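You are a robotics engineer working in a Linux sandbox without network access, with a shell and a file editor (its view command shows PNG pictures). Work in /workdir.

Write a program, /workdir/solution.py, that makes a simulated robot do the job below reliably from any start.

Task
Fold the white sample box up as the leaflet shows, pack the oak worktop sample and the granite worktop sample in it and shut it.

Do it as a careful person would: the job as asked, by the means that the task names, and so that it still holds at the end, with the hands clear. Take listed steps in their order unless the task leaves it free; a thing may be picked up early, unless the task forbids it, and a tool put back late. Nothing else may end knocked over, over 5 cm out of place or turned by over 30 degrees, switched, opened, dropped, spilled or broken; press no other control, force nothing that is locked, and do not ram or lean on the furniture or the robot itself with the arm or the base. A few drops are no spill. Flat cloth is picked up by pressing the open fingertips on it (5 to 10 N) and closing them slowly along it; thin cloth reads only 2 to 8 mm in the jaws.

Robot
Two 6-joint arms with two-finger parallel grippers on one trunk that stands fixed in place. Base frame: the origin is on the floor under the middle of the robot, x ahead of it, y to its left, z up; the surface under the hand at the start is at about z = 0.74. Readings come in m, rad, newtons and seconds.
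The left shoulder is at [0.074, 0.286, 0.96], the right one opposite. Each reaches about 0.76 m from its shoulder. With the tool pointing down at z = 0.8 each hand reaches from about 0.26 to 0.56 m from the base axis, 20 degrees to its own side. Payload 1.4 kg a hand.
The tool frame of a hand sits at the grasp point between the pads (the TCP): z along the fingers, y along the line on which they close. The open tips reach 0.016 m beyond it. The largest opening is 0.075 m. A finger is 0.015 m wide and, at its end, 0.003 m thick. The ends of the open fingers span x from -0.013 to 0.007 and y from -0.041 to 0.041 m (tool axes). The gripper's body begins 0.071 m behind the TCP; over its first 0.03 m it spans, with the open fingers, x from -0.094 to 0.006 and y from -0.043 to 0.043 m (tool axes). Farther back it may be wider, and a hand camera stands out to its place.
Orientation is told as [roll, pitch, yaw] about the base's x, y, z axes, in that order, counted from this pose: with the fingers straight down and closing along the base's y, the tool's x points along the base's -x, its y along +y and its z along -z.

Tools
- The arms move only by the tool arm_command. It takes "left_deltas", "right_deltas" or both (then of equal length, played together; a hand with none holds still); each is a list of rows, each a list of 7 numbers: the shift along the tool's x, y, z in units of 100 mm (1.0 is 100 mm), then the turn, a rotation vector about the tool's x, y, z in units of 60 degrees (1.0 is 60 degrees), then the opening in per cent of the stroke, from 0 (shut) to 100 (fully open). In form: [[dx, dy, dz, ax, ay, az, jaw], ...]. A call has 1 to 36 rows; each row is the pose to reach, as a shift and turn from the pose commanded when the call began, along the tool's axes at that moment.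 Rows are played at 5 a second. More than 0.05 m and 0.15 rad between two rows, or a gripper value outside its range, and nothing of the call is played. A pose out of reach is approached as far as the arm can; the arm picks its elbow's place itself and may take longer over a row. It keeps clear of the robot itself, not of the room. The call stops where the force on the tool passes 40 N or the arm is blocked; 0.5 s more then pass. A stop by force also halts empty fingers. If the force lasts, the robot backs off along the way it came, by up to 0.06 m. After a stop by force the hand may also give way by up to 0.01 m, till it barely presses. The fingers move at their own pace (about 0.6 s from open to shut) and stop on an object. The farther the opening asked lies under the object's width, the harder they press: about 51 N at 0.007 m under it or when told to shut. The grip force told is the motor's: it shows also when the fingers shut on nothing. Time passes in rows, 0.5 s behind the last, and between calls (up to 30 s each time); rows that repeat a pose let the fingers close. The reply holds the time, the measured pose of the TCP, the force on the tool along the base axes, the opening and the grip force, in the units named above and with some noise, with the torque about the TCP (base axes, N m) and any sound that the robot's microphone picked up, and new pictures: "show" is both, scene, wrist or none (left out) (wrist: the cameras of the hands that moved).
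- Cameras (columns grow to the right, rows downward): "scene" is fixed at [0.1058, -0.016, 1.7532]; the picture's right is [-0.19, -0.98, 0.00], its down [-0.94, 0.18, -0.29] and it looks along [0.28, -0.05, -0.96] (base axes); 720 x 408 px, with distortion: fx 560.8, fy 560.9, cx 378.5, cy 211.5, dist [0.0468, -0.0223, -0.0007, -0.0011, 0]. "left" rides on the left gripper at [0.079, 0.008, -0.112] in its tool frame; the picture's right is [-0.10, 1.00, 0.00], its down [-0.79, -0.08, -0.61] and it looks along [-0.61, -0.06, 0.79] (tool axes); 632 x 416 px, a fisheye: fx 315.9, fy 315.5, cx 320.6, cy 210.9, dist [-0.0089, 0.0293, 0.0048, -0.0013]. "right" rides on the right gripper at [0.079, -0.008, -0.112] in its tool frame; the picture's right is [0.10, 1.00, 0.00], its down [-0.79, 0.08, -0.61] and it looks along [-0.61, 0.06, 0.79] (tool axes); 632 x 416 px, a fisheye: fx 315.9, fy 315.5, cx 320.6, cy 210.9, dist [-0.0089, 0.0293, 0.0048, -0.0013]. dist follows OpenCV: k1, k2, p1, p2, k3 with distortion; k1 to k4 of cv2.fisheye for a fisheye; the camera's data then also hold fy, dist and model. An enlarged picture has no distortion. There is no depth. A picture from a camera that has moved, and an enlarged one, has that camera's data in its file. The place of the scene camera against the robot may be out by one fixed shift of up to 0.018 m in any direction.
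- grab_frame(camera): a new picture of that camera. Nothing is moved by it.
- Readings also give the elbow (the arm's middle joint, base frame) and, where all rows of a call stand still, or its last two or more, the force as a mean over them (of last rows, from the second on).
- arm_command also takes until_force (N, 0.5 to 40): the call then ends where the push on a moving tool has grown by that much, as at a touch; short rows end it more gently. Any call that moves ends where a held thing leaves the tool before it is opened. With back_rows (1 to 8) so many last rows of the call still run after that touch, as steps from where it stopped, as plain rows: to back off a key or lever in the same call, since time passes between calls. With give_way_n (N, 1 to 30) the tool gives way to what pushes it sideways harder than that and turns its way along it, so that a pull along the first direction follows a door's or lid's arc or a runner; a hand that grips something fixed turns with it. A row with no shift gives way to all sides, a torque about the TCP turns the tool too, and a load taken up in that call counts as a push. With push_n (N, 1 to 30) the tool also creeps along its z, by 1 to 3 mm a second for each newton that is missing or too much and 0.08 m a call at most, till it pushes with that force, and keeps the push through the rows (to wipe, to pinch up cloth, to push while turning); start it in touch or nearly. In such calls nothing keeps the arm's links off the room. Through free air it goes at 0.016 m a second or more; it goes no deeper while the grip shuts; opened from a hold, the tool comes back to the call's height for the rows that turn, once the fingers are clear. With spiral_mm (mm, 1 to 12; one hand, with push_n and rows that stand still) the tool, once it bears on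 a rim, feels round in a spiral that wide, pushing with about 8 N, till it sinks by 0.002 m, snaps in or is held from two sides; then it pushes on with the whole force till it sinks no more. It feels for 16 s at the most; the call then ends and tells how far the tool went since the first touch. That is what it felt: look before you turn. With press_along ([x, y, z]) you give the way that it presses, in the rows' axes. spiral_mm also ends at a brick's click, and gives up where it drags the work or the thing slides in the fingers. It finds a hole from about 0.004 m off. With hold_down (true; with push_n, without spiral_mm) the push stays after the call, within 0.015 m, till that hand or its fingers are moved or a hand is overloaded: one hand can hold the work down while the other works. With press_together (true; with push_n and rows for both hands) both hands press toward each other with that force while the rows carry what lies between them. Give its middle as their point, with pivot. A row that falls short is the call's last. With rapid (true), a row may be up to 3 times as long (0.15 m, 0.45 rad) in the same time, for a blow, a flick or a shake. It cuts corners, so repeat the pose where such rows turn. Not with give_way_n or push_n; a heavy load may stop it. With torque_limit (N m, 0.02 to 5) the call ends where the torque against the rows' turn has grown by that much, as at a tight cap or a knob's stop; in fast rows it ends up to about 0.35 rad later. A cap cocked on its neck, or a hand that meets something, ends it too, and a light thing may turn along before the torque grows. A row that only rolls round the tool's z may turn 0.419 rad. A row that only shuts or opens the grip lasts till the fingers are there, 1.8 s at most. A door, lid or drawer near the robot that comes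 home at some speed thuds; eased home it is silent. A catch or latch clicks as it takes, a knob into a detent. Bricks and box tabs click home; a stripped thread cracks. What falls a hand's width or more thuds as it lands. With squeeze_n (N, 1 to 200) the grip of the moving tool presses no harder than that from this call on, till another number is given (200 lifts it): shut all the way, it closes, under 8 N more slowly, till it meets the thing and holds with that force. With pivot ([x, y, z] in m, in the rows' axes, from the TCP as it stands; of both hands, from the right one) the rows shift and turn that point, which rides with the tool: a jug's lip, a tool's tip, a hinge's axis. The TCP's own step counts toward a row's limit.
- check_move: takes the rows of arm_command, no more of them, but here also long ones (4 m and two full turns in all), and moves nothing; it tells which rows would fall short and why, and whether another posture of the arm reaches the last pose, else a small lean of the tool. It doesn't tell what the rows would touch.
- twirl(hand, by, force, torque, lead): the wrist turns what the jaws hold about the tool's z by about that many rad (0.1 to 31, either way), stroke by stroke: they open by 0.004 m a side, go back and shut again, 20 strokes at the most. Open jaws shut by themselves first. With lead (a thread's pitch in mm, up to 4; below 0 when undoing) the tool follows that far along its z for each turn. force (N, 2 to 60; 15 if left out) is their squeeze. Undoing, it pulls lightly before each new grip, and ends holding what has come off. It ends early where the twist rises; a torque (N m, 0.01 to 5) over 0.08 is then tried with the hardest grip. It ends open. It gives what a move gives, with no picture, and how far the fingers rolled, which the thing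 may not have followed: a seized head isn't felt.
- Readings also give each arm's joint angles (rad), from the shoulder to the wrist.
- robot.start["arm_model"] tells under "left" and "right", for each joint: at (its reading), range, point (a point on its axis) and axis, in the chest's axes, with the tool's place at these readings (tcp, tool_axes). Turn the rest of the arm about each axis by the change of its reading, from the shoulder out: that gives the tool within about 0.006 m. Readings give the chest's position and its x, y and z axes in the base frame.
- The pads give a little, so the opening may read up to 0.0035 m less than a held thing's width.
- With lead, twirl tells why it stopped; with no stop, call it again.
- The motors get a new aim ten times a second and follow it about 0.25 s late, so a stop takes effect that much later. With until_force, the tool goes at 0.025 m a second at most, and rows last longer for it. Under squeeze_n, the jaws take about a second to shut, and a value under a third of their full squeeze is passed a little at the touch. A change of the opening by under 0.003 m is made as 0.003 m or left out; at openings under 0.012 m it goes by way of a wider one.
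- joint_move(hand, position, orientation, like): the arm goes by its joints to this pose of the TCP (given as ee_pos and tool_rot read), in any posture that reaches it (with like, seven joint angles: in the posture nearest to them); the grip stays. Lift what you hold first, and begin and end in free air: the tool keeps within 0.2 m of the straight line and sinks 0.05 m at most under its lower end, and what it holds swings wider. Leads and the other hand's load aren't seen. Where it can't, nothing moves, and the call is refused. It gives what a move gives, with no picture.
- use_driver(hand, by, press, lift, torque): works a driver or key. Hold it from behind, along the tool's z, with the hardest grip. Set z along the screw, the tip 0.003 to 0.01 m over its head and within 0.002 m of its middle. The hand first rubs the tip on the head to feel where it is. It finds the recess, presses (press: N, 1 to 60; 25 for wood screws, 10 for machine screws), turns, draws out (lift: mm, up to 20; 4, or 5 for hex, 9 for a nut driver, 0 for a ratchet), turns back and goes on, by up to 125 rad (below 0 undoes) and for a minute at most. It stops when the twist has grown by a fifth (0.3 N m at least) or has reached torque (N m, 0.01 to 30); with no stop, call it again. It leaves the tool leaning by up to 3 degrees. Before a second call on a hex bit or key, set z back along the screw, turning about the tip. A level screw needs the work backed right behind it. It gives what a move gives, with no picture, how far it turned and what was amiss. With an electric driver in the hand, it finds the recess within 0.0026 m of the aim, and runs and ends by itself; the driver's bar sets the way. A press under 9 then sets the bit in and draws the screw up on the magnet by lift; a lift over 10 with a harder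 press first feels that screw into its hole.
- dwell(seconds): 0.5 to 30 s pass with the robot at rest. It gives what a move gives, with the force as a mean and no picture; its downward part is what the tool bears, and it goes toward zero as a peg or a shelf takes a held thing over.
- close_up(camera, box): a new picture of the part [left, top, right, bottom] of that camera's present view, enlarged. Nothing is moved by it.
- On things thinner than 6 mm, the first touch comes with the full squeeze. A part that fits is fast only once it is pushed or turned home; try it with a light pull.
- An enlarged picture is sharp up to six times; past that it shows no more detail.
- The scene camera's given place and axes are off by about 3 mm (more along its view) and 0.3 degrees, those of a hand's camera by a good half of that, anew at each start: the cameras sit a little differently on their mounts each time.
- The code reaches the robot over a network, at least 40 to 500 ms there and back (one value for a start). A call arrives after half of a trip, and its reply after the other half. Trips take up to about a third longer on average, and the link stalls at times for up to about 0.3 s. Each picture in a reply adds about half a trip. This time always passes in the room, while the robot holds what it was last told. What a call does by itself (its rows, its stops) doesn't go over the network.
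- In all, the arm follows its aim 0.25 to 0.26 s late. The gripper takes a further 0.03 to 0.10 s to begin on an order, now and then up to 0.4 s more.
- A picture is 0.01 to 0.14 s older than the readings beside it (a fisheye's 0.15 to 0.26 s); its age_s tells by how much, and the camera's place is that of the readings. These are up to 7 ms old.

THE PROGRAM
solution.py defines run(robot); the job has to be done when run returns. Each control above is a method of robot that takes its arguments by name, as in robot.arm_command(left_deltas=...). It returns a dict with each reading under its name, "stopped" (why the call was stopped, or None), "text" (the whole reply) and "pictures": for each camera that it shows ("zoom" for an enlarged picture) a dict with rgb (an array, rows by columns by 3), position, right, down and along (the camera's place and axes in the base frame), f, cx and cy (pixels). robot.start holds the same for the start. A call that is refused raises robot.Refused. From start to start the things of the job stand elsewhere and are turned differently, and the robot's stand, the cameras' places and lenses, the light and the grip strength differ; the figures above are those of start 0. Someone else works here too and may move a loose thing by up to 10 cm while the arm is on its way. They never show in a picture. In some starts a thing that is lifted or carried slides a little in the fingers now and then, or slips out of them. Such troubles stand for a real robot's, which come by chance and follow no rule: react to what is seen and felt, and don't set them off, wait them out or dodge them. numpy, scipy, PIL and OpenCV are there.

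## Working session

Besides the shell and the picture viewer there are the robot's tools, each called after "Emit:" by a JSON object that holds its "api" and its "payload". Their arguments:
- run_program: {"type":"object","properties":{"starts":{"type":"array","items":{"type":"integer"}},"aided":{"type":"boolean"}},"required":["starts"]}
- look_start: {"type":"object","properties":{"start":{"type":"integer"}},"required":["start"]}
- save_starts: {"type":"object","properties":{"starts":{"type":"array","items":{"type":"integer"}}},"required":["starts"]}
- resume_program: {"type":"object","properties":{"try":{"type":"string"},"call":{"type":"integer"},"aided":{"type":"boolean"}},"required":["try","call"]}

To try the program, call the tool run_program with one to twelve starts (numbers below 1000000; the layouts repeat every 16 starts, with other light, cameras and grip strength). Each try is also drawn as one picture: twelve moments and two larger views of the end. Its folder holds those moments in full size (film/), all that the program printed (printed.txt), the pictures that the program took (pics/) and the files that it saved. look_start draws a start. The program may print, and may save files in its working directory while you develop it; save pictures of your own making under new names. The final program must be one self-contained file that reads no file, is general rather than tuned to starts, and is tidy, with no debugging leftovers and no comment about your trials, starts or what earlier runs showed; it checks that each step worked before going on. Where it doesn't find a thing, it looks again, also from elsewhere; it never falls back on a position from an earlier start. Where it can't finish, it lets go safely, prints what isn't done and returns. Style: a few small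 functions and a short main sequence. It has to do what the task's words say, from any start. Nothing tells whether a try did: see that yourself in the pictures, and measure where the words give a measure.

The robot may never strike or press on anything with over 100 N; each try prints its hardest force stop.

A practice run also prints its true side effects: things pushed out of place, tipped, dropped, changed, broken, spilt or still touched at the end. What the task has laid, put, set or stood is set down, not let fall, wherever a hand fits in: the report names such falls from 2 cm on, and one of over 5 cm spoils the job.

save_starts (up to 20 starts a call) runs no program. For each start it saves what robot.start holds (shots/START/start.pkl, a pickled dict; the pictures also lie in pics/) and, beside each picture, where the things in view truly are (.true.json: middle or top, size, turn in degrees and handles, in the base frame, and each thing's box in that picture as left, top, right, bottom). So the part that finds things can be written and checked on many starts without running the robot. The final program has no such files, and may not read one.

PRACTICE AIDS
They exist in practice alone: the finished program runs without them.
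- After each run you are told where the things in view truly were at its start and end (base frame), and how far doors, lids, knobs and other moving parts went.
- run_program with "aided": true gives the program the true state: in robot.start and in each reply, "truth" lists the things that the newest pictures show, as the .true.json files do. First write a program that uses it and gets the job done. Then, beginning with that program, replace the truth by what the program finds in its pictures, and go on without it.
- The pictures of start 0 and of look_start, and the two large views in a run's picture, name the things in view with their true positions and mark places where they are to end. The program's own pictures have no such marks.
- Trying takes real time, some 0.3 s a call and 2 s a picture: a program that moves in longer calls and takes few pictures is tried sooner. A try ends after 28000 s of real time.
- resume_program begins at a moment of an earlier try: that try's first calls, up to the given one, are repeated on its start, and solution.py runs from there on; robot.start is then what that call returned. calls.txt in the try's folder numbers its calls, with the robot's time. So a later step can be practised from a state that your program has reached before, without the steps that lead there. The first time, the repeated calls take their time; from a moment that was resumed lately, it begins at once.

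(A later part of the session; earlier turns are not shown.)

```bash
cd /workdir; ls src dev; cat src/a_base.py src/b_box.py
```

```text
dev:
an1.py
an2.py
an3.py
an4.py
an5.py
base.py
c1.py
c2.py
c3.py
cal
cal2.pkl
crop.py
e1.py
e2.py
e3.py
e4.py
e5.py
e6.py
e7.py
e8.py
e9.py
f1.py
f2.py
f3.py
f4.py
f5.py
fake.py
fitcam.py
g1.py
g2.py
geo.py
h1.py
hooks.py
kin.py
lib.py
lib2.py
lib3.py
lib4.py
mk.sh
mont.py
off.py
t.py
t1.py
top.py
v0.py
v1.py
v2.py

src:
a_base.py
b_box.py
c_see.py
d_arm.py
e_plan.py
f_find.py
"""Fold the sample box up, pack the two worktop samples in it and shut it.

Base-frame lengths are metres and angles of the card are degrees. Places on the box
are millimetres in its own frame: x across it, away from the robot, y towards the
lid, z up from the table. Jaw openings are millimetres.
"""
import itertools
import re
from collections import namedtuple

import cv2
import numpy as np
from scipy.ndimage import map_coordinates, maximum_filter1d
from scipy.optimize import least_squares
from scipy.spatial.transform import Rotation

MM = 1e-3
TABLE = 0.74
UP = np.array([0.0, 0.0, 1.0])
DOWN = np.diag([-1.0, 1.0, -1.0])
TCP = np.zeros(3)
TIP = np.array([-3, 0, 16]) * MM
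OPEN = 75


class Setback(Exception):
    """An action did not go as meant; it may be tried again after a new look."""


class Unfinished(Exception):
    """A step of the job could not be done."""


# ------------------------------------------------------------------ geometry

def sin(degrees):
    return np.sin(np.radians(degrees))


def cos(degrees):
    return np.cos(np.radians(degrees))


def unit(v):
    return np.asarray(v, float) / np.linalg.norm(v, axis=-1, keepdims=True)


def rotation(vector):
    return Rotation.from_rotvec(vector).as_matrix()


def about(axis, degrees):
    return rotation(np.asarray(axis, float) * np.radians(degrees))


def rotation_vector(R):
    return Rotation.from_matrix(R).as_rotvec()


def frame(z, x):
    """Tool axes with the fingers along z and the x axis as near to x as can be."""
    z = unit(z)
    y = unit(np.cross(z, x))
    return np.c_[np.cross(y, z), y, z]


# ---------------------------------------------------------------- kinematics

LINKS = np.array([[20, 0, 0], [0, 0, 264], [245, 0, 60], [74, 0, 0], [35, 0, 0]]) * MM
JOINT_AXES = np.eye(3)[[2, 1, 1, 1, 2, 0]]
FLANGE = np.array([[0, 0, 1.0], [0, 1, 0], [-1, 0, 0]])
LOWER = np.array([-2.5, -1.536, -1.536, -1.536, -1.536, -2.059])
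UPPER = np.array([2.5, 2.059, 1.483, 1.536, 1.536, 2.059])
STIFFNESS = np.array([80, 80, 80, 10, 10, 10.0])
STICTION = np.array([4, 11, 11, 6, 6, 7]) * 1e-3
Chain = namedtuple('Chain', 'p R points axes')


def shoulder(side):
    return np.array([0.06, 0.3 * side, 0.96])


def forward(side, q):
    """The tool's pose, with a point and the axis of every joint."""
    turns = rotation(JOINT_AXES * q[:, None])
    R, points, axes = turns[0], [shoulder(side)], [UP]
    for link, axis, turn in zip(LINKS, JOINT_AXES[1:], turns[1:]):
        points.append(points[-1] + R @ link)
        axes.append(R @ axis)
        R = R @ turn
    return Chain(points[-1] + R @ [0.1313, 0, -0.044], R @ FLANGE, np.array(points), np.array(axes))


def inverse(side, p, R):
    """Joint angles for a tool pose, or None if the arm is too short."""
    wrist = p - 0.044 * R[:, 0] - 0.1663 * R[:, 2] - shoulder(side)
    q1 = np.arctan2(wrist[1], wrist[0])
    pitch, q5, q6 = Rotation.from_matrix(rotation(-q1 * UP) @ R @ FLANGE.T).as_euler('YZX')
    pitch += 2 * np.pi * (pitch < -1.5)
    r = np.hypot(*wrist[:2]) - 0.02 - 0.074 * np.cos(pitch)
    z = wrist[2] + 0.074 * np.sin(pitch)
    upper, fore = np.linalg.norm(LINKS[1:3], axis=1)
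    bend = (r * r + z * z - upper ** 2 - fore ** 2) / (2 * upper * fore)
    if abs(bend) > 1:
        return None
    q2 = np.arctan2(r, z) - np.arctan2(fore * np.sqrt(1 - bend ** 2), upper + fore * bend)
    q3 = np.arccos(bend) - np.arctan2(0.245, 0.06)
    return np.array([q1, q2, q3, pitch - q2 - q3, q5, q6])


def jacobian(chain, point):
    return np.cross(chain.axes, point - chain.points).T


def joint_room(q):
    """How far a posture is from the joint stops and from a stretched elbow."""
    return -1 if q is None else min((q - LOWER).min(), (UPPER - q).min(), 0.4 * (q[2] + 1.33))


# The hand as balls and as blocks, in its tool frame.
BALLS = np.array([[-5, 0, 0, 20], [-20, 0, -40, 35], [-15, 0, -100, 45], [-70, 0, -100, 45],
                  [-44, 0, -130, 58], [-44, 0, -190, 45], [79, 0, -115, 32], [30, 0, -120, 30]]) * MM
PALM = np.array([[-94, -43, -101, 6, 43, -71], [-85, -62, -145, 0, 62, -101],
                 [55, -24, -145, 103, 24, -100], [-80, -38, -240, -8, 38, -145]]) * MM
HAND = np.vstack([PALM, np.array([[-15, -43, -25, 7, 43, 16], [-45, -60, -71, 7, 60, -25]]) * MM])


def corners(blocks):
    return np.array([c for b in blocks for c in itertools.product(*b.reshape(2, 3).T)])


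PALM_CORNERS = corners(PALM)


def balls(chain):
    """Hand, wrist and forearm as rows of centre and radius."""
    hand = np.c_[BALLS[:, :3] @ chain.R.T + chain.p, BALLS[:, 3]]
    forearm = np.c_[np.linspace(chain.points[3], chain.points[2], 6), np.full(6, 0.042)]
    return np.vstack([hand, forearm, np.r_[chain.points[4] + 0.06 * chain.axes[4], 0.04]])


def apart(A, B):
    return (np.linalg.norm(A[:, None, :3] - B[:, :3], axis=2) - A[:, None, 3] - B[:, 3]).min()


# ------------------------------------------------------------------- the box

CARD = 2.8
Panel = namedtuple('Panel', 'parent hinge outward outline')


def rectangle(x0, x1, y0, y1):
    return [(x0, y0), (x1, y0), (x1, y1), (x0, y1)]


def symmetric(half):
    return half + [(-x, y) for x, y in half[::-1]]


def blank():
    """The panels as they lie flat, parents first."""
    inner = [(31, -181), (34, -184), (63, -184), (66, -181), (81.5, -181), (83.5, -132.3)]
    panels = {
        'floor': Panel(None, 0, (0, 0), rectangle(-86.4, 86.4, -76.5, 76.7)),
        'front': Panel('floor', 76.5, (0, -1), rectangle(-88.5, 88.5, -125.5, -76.5)),
        'top': Panel('front', 125.5, (0, -1), rectangle(-83.5, 83.5, -132.3, -125.5)),
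        'inner': Panel('top', 132.3, (0, -1), symmetric(inner)),
        'back': Panel('floor', 76.7, (0, 1), rectangle(-87.5, 87.5, 76.7, 125.7)),
        'lid': Panel('back', 125.7, (0, 1), rectangle(-83, 83, 125.7, 268.7)),
        'flap': Panel('lid', 268.7, (0, 1), symmetric([(78, 268.7), (78, 271.5), (66, 312)]))}
    front_ear = [(90, -73.3), (90, -134), (124, -134), (134.5, -114), (134.5, -73.3)]
    back_ear = [(90, 73.3), (134.5, 73.3), (134.5, 112), (124, 131), (90, 131)]
    wing = [(82.1, 133.5), (90, 134.5), (100, 141), (110, 154), (124, 178), (124, 249), (82.1, 264)]
    for where, s in (('near', -1), ('far', 1)):
        side = where + ' side'
        for name, parent, hinge, outward, outline in (
                (side, 'floor', 86.4, (s, 0), rectangle(86.4, 136.5, -74.5, 74.5)),
                (where + ' front ear', side, 73.3, (0, -1), front_ear),
                (where + ' back ear', side, 73.3, (0, 1), back_ear),
                (where + ' wing', 'lid', 82.1, (s, 0), wing)):
            panels[name] = Panel(parent, hinge, outward, [(s * x, y) for x, y in outline])
    return panels


PANELS = blank()
NAMES = list(PANELS)


def panel_map():
    """Half-millimetre raster of the flat blank that holds each panel's number."""
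    raster = np.full((1200, 600), -1, np.int16)
    for k, panel in enumerate(PANELS.values()):
        cv2.fillPoly(raster, [np.int32(np.round((np.array(panel.outline) + (150, 250)) * 2))], k)
    return raster


PANEL_MAP = panel_map()


def panel_at(flat):
    column = np.clip(flat[..., 0] * 2000 + 300.5, 0, 599).astype(int)
    return PANEL_MAP[np.clip(flat[..., 1] * 2000 + 500.5, 0, 1199).astype(int), column]


def rim_points(step=5):
    """Points round every panel: its number, place, outward normal and whether it is a cut edge."""
    found = []
    for k, (name, panel) in enumerate(PANELS.items()):
        outline = np.c_[panel.outline, np.zeros(len(panel.outline))]
        joined = [i for i, n in enumerate(NAMES) if n == panel.parent or PANELS[n].parent == name]
        sense = np.sign(cv2.contourArea(np.float32(panel.outline), True))
        for a, b in zip(outline, np.roll(outline, -1, 0)):
            normal, count = sense * np.cross(unit(b - a), UP), int(np.linalg.norm(b - a) / step)
            for i in range(count):
                point = (a + (b - a) * (i + 0.5) / count) * MM
                found.append((k, point, normal, panel_at(point + 2 * MM * normal) not in joined))
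    return [np.array(column) for column in zip(*found)]


RIM_PANEL, RIM, RIM_NORMAL, RIM_CUT = rim_points()
GRID = np.array([(x, y, 0) for x in range(-120, 121, 20) for y in range(-170, 311, 20)]) * MM
SURFACE = np.vstack([RIM[::2], GRID[panel_at(GRID) >= 0]])
SURFACE_PANEL = np.r_[RIM_PANEL[::2], panel_at(GRID)[panel_at(GRID) >= 0]]


class Box:
    """Where the box lies and how far each panel is folded.

    With the lid to the robot's right the axes are left-handed, so that one
    description of the moves serves for both ways round.
    """

    def __init__(self, x, y, yaw, angles=None):
        self.place = np.array([x, y, yaw], float)
        self.angles = dict.fromkeys(NAMES, 0.0) if angles is None else dict(angles)
        self.lid_side = 1 if cos(yaw) > 0 else -1
        self.centre = np.array([x, y, TABLE])
        self.axes = about(UP, yaw) * [self.lid_side, 1, 1]

    def folded(self, angles):
        return Box(*self.place, {**self.angles, **angles})

    def shifted(self, change):
        return Box(*(self.place + change), self.angles)

    def way(self, x, y, z):
        return self.axes @ [x, y, z]

    def at(self, x, y, z):
        return self.centre + self.way(x, y, z) * MM

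    def frames(self):
        """For each panel, the turn and shift from the flat blank to where it is now."""
        outward = np.array([(*panel.outward, 0) for panel in PANELS.values()], float)
        turns = rotation(np.cross(outward, UP) * np.radians([self.angles[n] for n in NAMES])[:, None])
        R, p = [self.axes], [self.at(0, 0, CARD / 2)]
        for name, u, turn in list(zip(NAMES, outward, turns))[1:]:
            parent, hinge = NAMES.index(PANELS[name].parent), u * PANELS[name].hinge * MM
            p.append(p[parent] + R[parent] @ (hinge - turn @ hinge))
            R.append(R[parent] @ turn)
        return np.array(R), np.array(p)

    def on(self, name, x, y, z=0):
        """A point of a panel, given as on the flat blank, and the panel's axes."""
        R, p = (part[NAMES.index(name)] for part in self.frames())
        return p + R @ [x, y, z] * MM, R

    def carry(self, panels, points):
        R, p = self.frames()
        return np.einsum('nij,nj->ni', R[panels], points) + p[panels]

    def surface(self):
        return self.carry(SURFACE_PANEL, SURFACE)

    def depths(self, eye, targets):
        """Where each panel cuts each sight line, as a share of the way to the target."""
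        R, p = self.frames()
        start = np.einsum('kji,kj->ki', R, eye - p)[:, None]
        ray = (targets - eye) @ R
        share = -start[..., 2] / (ray[..., 2] + 1e-12)
        hit = panel_at(start + share[..., None] * ray) == np.arange(len(NAMES))[:, None]
        return np.where(hit & (share > 0), share, np.inf)
```

```bash
cd /workdir; cat src/d_arm.py src/e_plan.py
```

```text
# ------------------------------------------------------------------ the arms

# A place for a point of the tool (tip), the tool's axes, the opening, the force to press with
# and the least number of rows. What is left out stays as it was, but a push ends.
Goal = namedtuple('Goal', 'point R jaw push rows tip', defaults=(None, None, None, None, 1, None))
Command = namedtuple('Command', 'p R jaw')


def tool_axes(angles):
    return Rotation.from_euler('xyz', angles).as_matrix() @ DOWN


class Arm:
    """One arm, with the corrections that make its readings agree with its camera."""

    def __init__(self, rig, name):
        self.rig, self.name, self.side = rig, name, 1 if name == 'left' else -1
        self.calibration = np.zeros(15)     # joint offsets, base shift, camera shift and turn
        self.fix = np.zeros(6)              # shift and turn that hold near the present pose
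        self.sense = np.zeros(6)            # the way each joint last moved
        self.command = Command(*self.reading(), OPEN)
        self.aim = None

    @property
    def other(self):
        return next(arm for arm in self.rig.arms if arm is not self)

    def reading(self):
        return np.array(self.rig.last[self.name + '_ee_pos']), tool_axes(self.rig.last[self.name + '_tool_rot'])

    def opening(self):
        return self.rig.last[self.name + '_opening'] / MM

    def joints(self):
        q = inverse(self.side, *self.reading())
        if q is None:
            a, s = self.rig.last[self.name + '_joint angles'], self.side
            q = np.array([-s * a[0], a[1], a[3] - np.pi / 2, a[4], s * (a[5] - np.pi / 2), -s * a[6]])
        return q

    def chain(self, q=None):
        return forward(self.side, (self.joints() if q is None else q) + self.calibration[:6])

    def pose(self, tip=TCP):
        chain = self.chain()
        R = rotation(self.fix[3:]) @ chain.R
        return chain.p + self.calibration[6:9] + self.fix[:3] + R @ tip, R

    def posture(self, p, R):
        """The joint readings at which the tool truly has this pose, or None."""
        q = inverse(self.side, p - self.calibration[6:9] - self.fix[:3], rotation(-self.fix[3:]) @ R)
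        return q - self.calibration[:6] if q is not None and joint_room(q - self.calibration[:6]) > 0 else None

    def strength(self, p, R):
        """About the hardest that the tool can press down in this pose."""
        q = self.posture(p, R)
        if q is None:
            return 0
        J = jacobian(self.chain(q), p)
        return 0.185 / np.linalg.norm(J / STIFFNESS @ J[2])

    def command_for(self, goal, previous):
        """The pose to ask of the soft joints so that the tool gets to a goal and presses as told."""
        q = self.posture(goal.point - goal.R @ goal.tip, goal.R)
        if q is None:
            raise Setback('a pose is out of reach')
        self.sense = np.where(abs(q - previous) > 3e-4, np.clip((q - previous) / 0.002, -1, 1), self.sense)
        chain = forward(self.side, q)
        give = goal.push @ jacobian(chain, chain.p + chain.R @ goal.tip) / STIFFNESS
        give *= min(1, 0.185 / (1e-9 + np.linalg.norm(forward(self.side, q + give).p - chain.p)))
        return Command(*forward(self.side, q + STICTION * self.sense + give)[:2], goal.jaw), q

    def rows(self, *goals):
        start = self.aim or Goal(*self.pose(), self.command.jaw, np.zeros(3), 1, TCP)
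        rows, q = [], self.joints()
        for goal in goals:
            kept = start._replace(push=np.zeros(3))
            goal = Goal(*(old if new is None else new for old, new in zip(kept, goal)))
            turn = rotation_vector(goal.R @ start.R.T)
            count = int(np.ceil(max(goal.rows, np.linalg.norm(goal.point - start.point) / 0.02,
                                    np.linalg.norm(turn) / 0.1, np.linalg.norm(goal.push - start.push) / 5) - 1e-6))
            for share in np.arange(1, count + 1) / count:
                between = Goal(*(a + (b - a) * share for a, b in zip(start, goal)))
                command, q = self.command_for(between._replace(R=rotation(turn * share) @ start.R), q)
                rows.append(command)
            start = goal
        self.aim = start
        return rows

    def move(self, *goals, **options):
        self.rig.play({self: self.rows(*goals)}, **options)

    def relax(self):
        """Take the place that the hand has got to as its aim; returns a goal that ends its push."""
        push = self.aim.push if self.aim else np.zeros(3)
        self.aim = Goal(*self.pose(), self.command.jaw, push, 1, TCP)
        return self.aim._replace(push=None, rows=3)

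    def swing(self, q):
        """Go to a posture by the joints."""
        p, R = forward(self.side, q)[:2]
        like = [-self.side * q[0], q[1], 0, q[2] + np.pi / 2, q[3], self.side * q[4] + np.pi / 2, -self.side * q[5]]
        self.rig.call('joint_move', hand=self.name, position=p.tolist(), like=[float(a) for a in like],
                      orientation=Rotation.from_matrix(R @ DOWN).as_euler('xyz').tolist())
        self.command = Command(p, R, self.command.jaw)

    def outline(self):
        """Clouds of points whose hulls cover the fingers and the rest of the hand."""
        p, R = self.pose()
        fingers = [(FINGER + [0, self.opening() * MM / 2, 0]) * [1, s, 1] for s in (1, -1)]
        return [points @ R.T + p for points in fingers + [corners(block[None]) for block in PALM]]

    def camera(self, picture):
        """Place and axes of the camera in the tool frame, as the robot tells them."""
        p, R = self.reading()
        return R.T @ (picture['position'] - p), R.T @ np.c_[picture['right'], picture['down'], picture['along']]

    def look(self):
        picture = self.rig.call('grab_frame', camera=self.name)['pictures'][self.name]
        self.fix = np.zeros(6)
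        mount = self.camera(picture)
        eye, axes, pivot = true_camera(self.side, self.calibration, self.joints(), mount)
        view = View(picture, eye, axes, pivot, self.outline()[:3] + self.other.outline())
        view.joints, view.mount = self.joints(), mount
        return view


def true_camera(side, calibration, q, mount):
    p, R = forward(side, q + calibration[:6])[:2]
    p = p + calibration[6:9]
    return p + R @ (mount[0] + calibration[9:12]), R @ rotation(calibration[12:]) @ mount[1], p


def short_steps(start, rows):
    """Rows (a command for each arm) cut up so that none is too long for the robot."""
    steps = []
    for row in rows:
        turns = [rotation_vector(b.R @ a.R.T) for a, b in zip(start, row)]
        count = int(np.ceil(max(1, *(np.linalg.norm(b.p - a.p) / 0.048 for a, b in zip(start, row)),
                                *(np.linalg.norm(turn) / 0.145 for turn in turns))))
        steps += [[Command(a.p + (b.p - a.p) * share, rotation(turn * share) @ a.R, b.jaw)
                   for a, b, turn in zip(start, row, turns)] for share in np.arange(1, count + 1) / count]
        start = row
    return steps


def delta(start, to):
    shift, turn = start.R.T @ (to.p - start.p) * 10, rotation_vector(start.R.T @ to.R) * 3 / np.pi
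    return [*shift.tolist(), *turn.tolist(), float(np.clip(100 * to.jaw / OPEN, 0, 100))]


class Rig:
    """The robot, and what is known of the things on the table."""

    def __init__(self, robot):
        self.robot, self.last = robot, robot.start
        self.arms = Arm(self, 'left'), Arm(self, 'right')
        self.box = None
        self.samples = {}
        self.table_edge, self.leaflet = 0.1, (0.52, -0.5, 0.5)
        self.clicked = False

    @property
    def lid_arm(self):
        return self.arms[self.box.lid_side < 0]

    @property
    def front_arm(self):
        return self.lid_arm.other

    def call(self, tool, **arguments):
        try:
            reply = getattr(self.robot, tool)(**arguments)
        except self.robot.Refused as refusal:
            raise Setback(f'refused: {refusal}') from None
        if 'left_ee_pos' in reply:
            self.last = reply
        self.clicked |= bool(re.search(r'heard.*click', reply['text']))
        return reply

    def play(self, paths, pressing=False, carrying=False, **options):
        """Play the arms' rows together. A stop is a setback unless the hand is meant to press hard."""
        todo = [[paths[arm][min(i, len(paths[arm]) - 1)] if arm in paths else arm.command for arm in self.arms]
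                for i in range(max(map(len, paths.values())))]
        moving, slips = list(paths), 0
        while todo:
            rows = short_steps([arm.command for arm in self.arms], todo)
            now, todo = rows[:36], rows[36:]
            deltas = {arm.name + '_deltas': [delta(arm.command, row[k]) for row in now]
                      for k, arm in enumerate(self.arms) if arm in moving}
            reply = self.call('arm_command', show='none', **deltas, **options)
            stop, short = reply['stopped'] or '', 'out of reach' in reply['text']
            for arm, command in zip(self.arms, now[-1]):
                halted = stop or short and arm in moving
                arm.command = Command(*arm.reading(), command.jaw) if halted else command
            if 'left the tool' in stop and not carrying and slips < 4:
                todo = rows[max(0, int(re.search(r'row (\d+)', stop)[1]) - 2):]
                moving, slips, options = self.arms, slips + 1, {}
            elif stop or short:
                for arm in self.arms if stop else moving:
                    arm.aim = None
                if pressing:
                    return
                raise Setback(stop or 'a pose is out of reach')


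# ------------------------------------------------------- planning and travel

def obstacles(rig, angles=None, box=None):
    """Points on all that stands up from the table."""
    points = [(box or rig.box).folded(angles or {}).surface()] if rig.box else [np.empty((0, 3))]
    top = np.array(list(itertools.product(np.linspace(-0.5, 0.5, 7), np.linspace(-0.5, 0.5, 4), [1]))) * SAMPLE
    points += [top @ about(UP, yaw).T + [x, y, TABLE] for x, y, yaw in rig.samples.values()]
    points = np.vstack(points)
    return points[points[:, 2] > TABLE + 6 * MM]


def clearance(rig, p, R, points, blocks=PALM):
    """Distance of the hand from the table, the trunk, the leaflet and the given points."""
    x, y, z = (np.vstack([PALM_CORNERS, TCP]) @ R.T + p).T
    foot, right, left = rig.leaflet
    gaps = [z[:-1] - TABLE, np.maximum(x - 0.165, z - 0.9),
            np.max([foot + 0.3 * (z - TABLE) - x, right - y, y - left, z - TABLE - 0.27], axis=0)]
    if len(points):
        local = ((points - p) @ R)[:, None]
        gaps.append(np.maximum(blocks[:, :3] - local, local - blocks[:, 3:]).max(2))
    return min(gap.min() for gap in gaps)


def body(arm):
    """Balls that cover an arm where it is and where it is told to be."""
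    told = inverse(arm.side, *arm.command[:2])
    return np.vstack([balls(arm.chain(q)) for q in (arm.joints(), told) if q is not None])


# A way to do an action: the arm, what else was chosen, its drawback and the poses
# that it passes, each as a goal with the points that the hand must keep off there.
Option = namedtuple('Option', 'arm choice cost stations')


def merit(option, busy):
    arm, room, gap = option.arm, 1, 1
    for goal, points in option.stations:
        p = goal.point - goal.R @ goal.tip
        q = arm.posture(p, goal.R)
        room = min(room, joint_room(q))
        if room < 0.05:
            return -np.inf
        gap = min(gap, clearance(arm.rig, p, goal.R, points))
        if busy is not None:
            gap = min(gap, 0.6 * apart(balls(arm.chain(q)), busy))
        if gap < 2 * MM:
            return -np.inf
    return min(room / 0.25, 1) + min(gap / 0.02, 1) - option.cost


def choose(options, busy=None):
    """The option that keeps best off the joint stops, the things about and the busy balls."""
    best, score = None, -np.inf
    for option in options:
        if 2 - option.cost > score and (value := merit(option, busy)) > score:
            best, score = option, value
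    if best is None:
        raise Setback('no way to reach it')
    return best.arm, best.choice


def raised(arm, q, height):
    """A posture like q with the hand at least so high, drawn in if it has to be."""
    p, R = arm.chain(q)[:2]
    inward = unit((shoulder(arm.side) - p) * [1, 1, 0])
    for back in (0, 0.03, 0.06, 0.1) if p[2] < height else ():
        high = arm.posture(p + inward * back + UP * (height - p[2]) + arm.calibration[6:9], R)
        if joint_room(high) > 0.02:
            return high
    return q


def route(arm, end):
    """Postures that lead to the end through free air, no higher than need be."""
    start, points, busy = arm.joints(), obstacles(arm.rig), body(arm.other)
    floor = min(arm.chain(start).p[2], arm.chain(end).p[2], TABLE + 0.1) - 0.025
    best = None
    for height in (0, 0.85, 0.9, 0.96, 1.02, 1.08):
        stops = [start, raised(arm, start, height), raised(arm, end, height), end]
        path = [q for a, b in zip(stops, stops[1:])
                for q in np.linspace(a, b, int(abs(b - a).max() / 0.08) + 2)[[*range(1, int(abs(b - a).max() / 0.08) + 2), -1]]
                if abs(b - a).max() > 0]
        gaps = [min(clearance(arm.rig, c.p, c.R, points, HAND), apart(balls(c), busy), c.p[2] - floor)
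                for c in map(arm.chain, path)]
        lack = np.sum(np.maximum(0.02 - np.array(gaps), 0) ** 2)
        if best is None or lack < 0.8 * best[0] - 1e-5:
            best = lack, path
    return best[1]


def travel(arm, goal, **options):
    """Bring a free hand to a goal."""
    goal = goal._replace(jaw=arm.command.jaw if goal.jaw is None else goal.jaw, push=np.zeros(3),
                         tip=TCP if goal.tip is None else goal.tip)
    arm.fix = np.zeros(6)
    end = arm.posture(goal.point - goal.R @ goal.tip, goal.R)
    if end is None:
        raise Setback('a pose is out of reach')
    rows = [Command(*forward(arm.side, q)[:2], goal.jaw) for q in route(arm, end) or [end]]
    arm.rig.play({arm: rows}, squeeze_n=200, **options)
    if abs(arm.joints() - end).max() > 0.035:
        arm.swing(end)
    arm.aim, arm.sense = goal, np.zeros(6)


EYE = np.array([79, 0, -112]) * MM
SIGHT = np.array([-sin(23), 0, cos(23)])


def park(arm):
    """Take the hand out of the way, with its camera towards the middle of the table."""
    p = np.array([0.27, 0.36 * arm.side, 0.97])
    if np.linalg.norm(arm.pose()[0] - p) > 0.02:
        inward = unit([0.16, -0.36 * arm.side, 0])
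        travel(arm, Goal(p, frame(inward * sin(25) - UP * cos(25), -inward), OPEN))


def face(arm, target, distance=0.36, headings=(0, -30, -60, -90, 30)):
    """Bring the camera to where it sees a place well; headings count outwards from straight ahead."""
    points, outward = obstacles(arm.rig), unit((target - shoulder(arm.side)) * [1, 1, 0])

    def options():
        for rank, heading in enumerate(headings):
            for lean in (0, 12, 24, 36):
                R = frame(outward * sin(lean) - UP * cos(lean), about(UP, heading * arm.side) @ [-1, 0, 0])
                goal = Goal(target - R @ (EYE + distance * SIGHT), R, OPEN, tip=TCP)
                yield Option(arm, goal, rank / 5 + lean / 60, [(goal, points), (goal._replace(tip=3 * TIP), points)])

    travel(arm, choose(options(), body(arm.other))[1])
    return arm.look()
```

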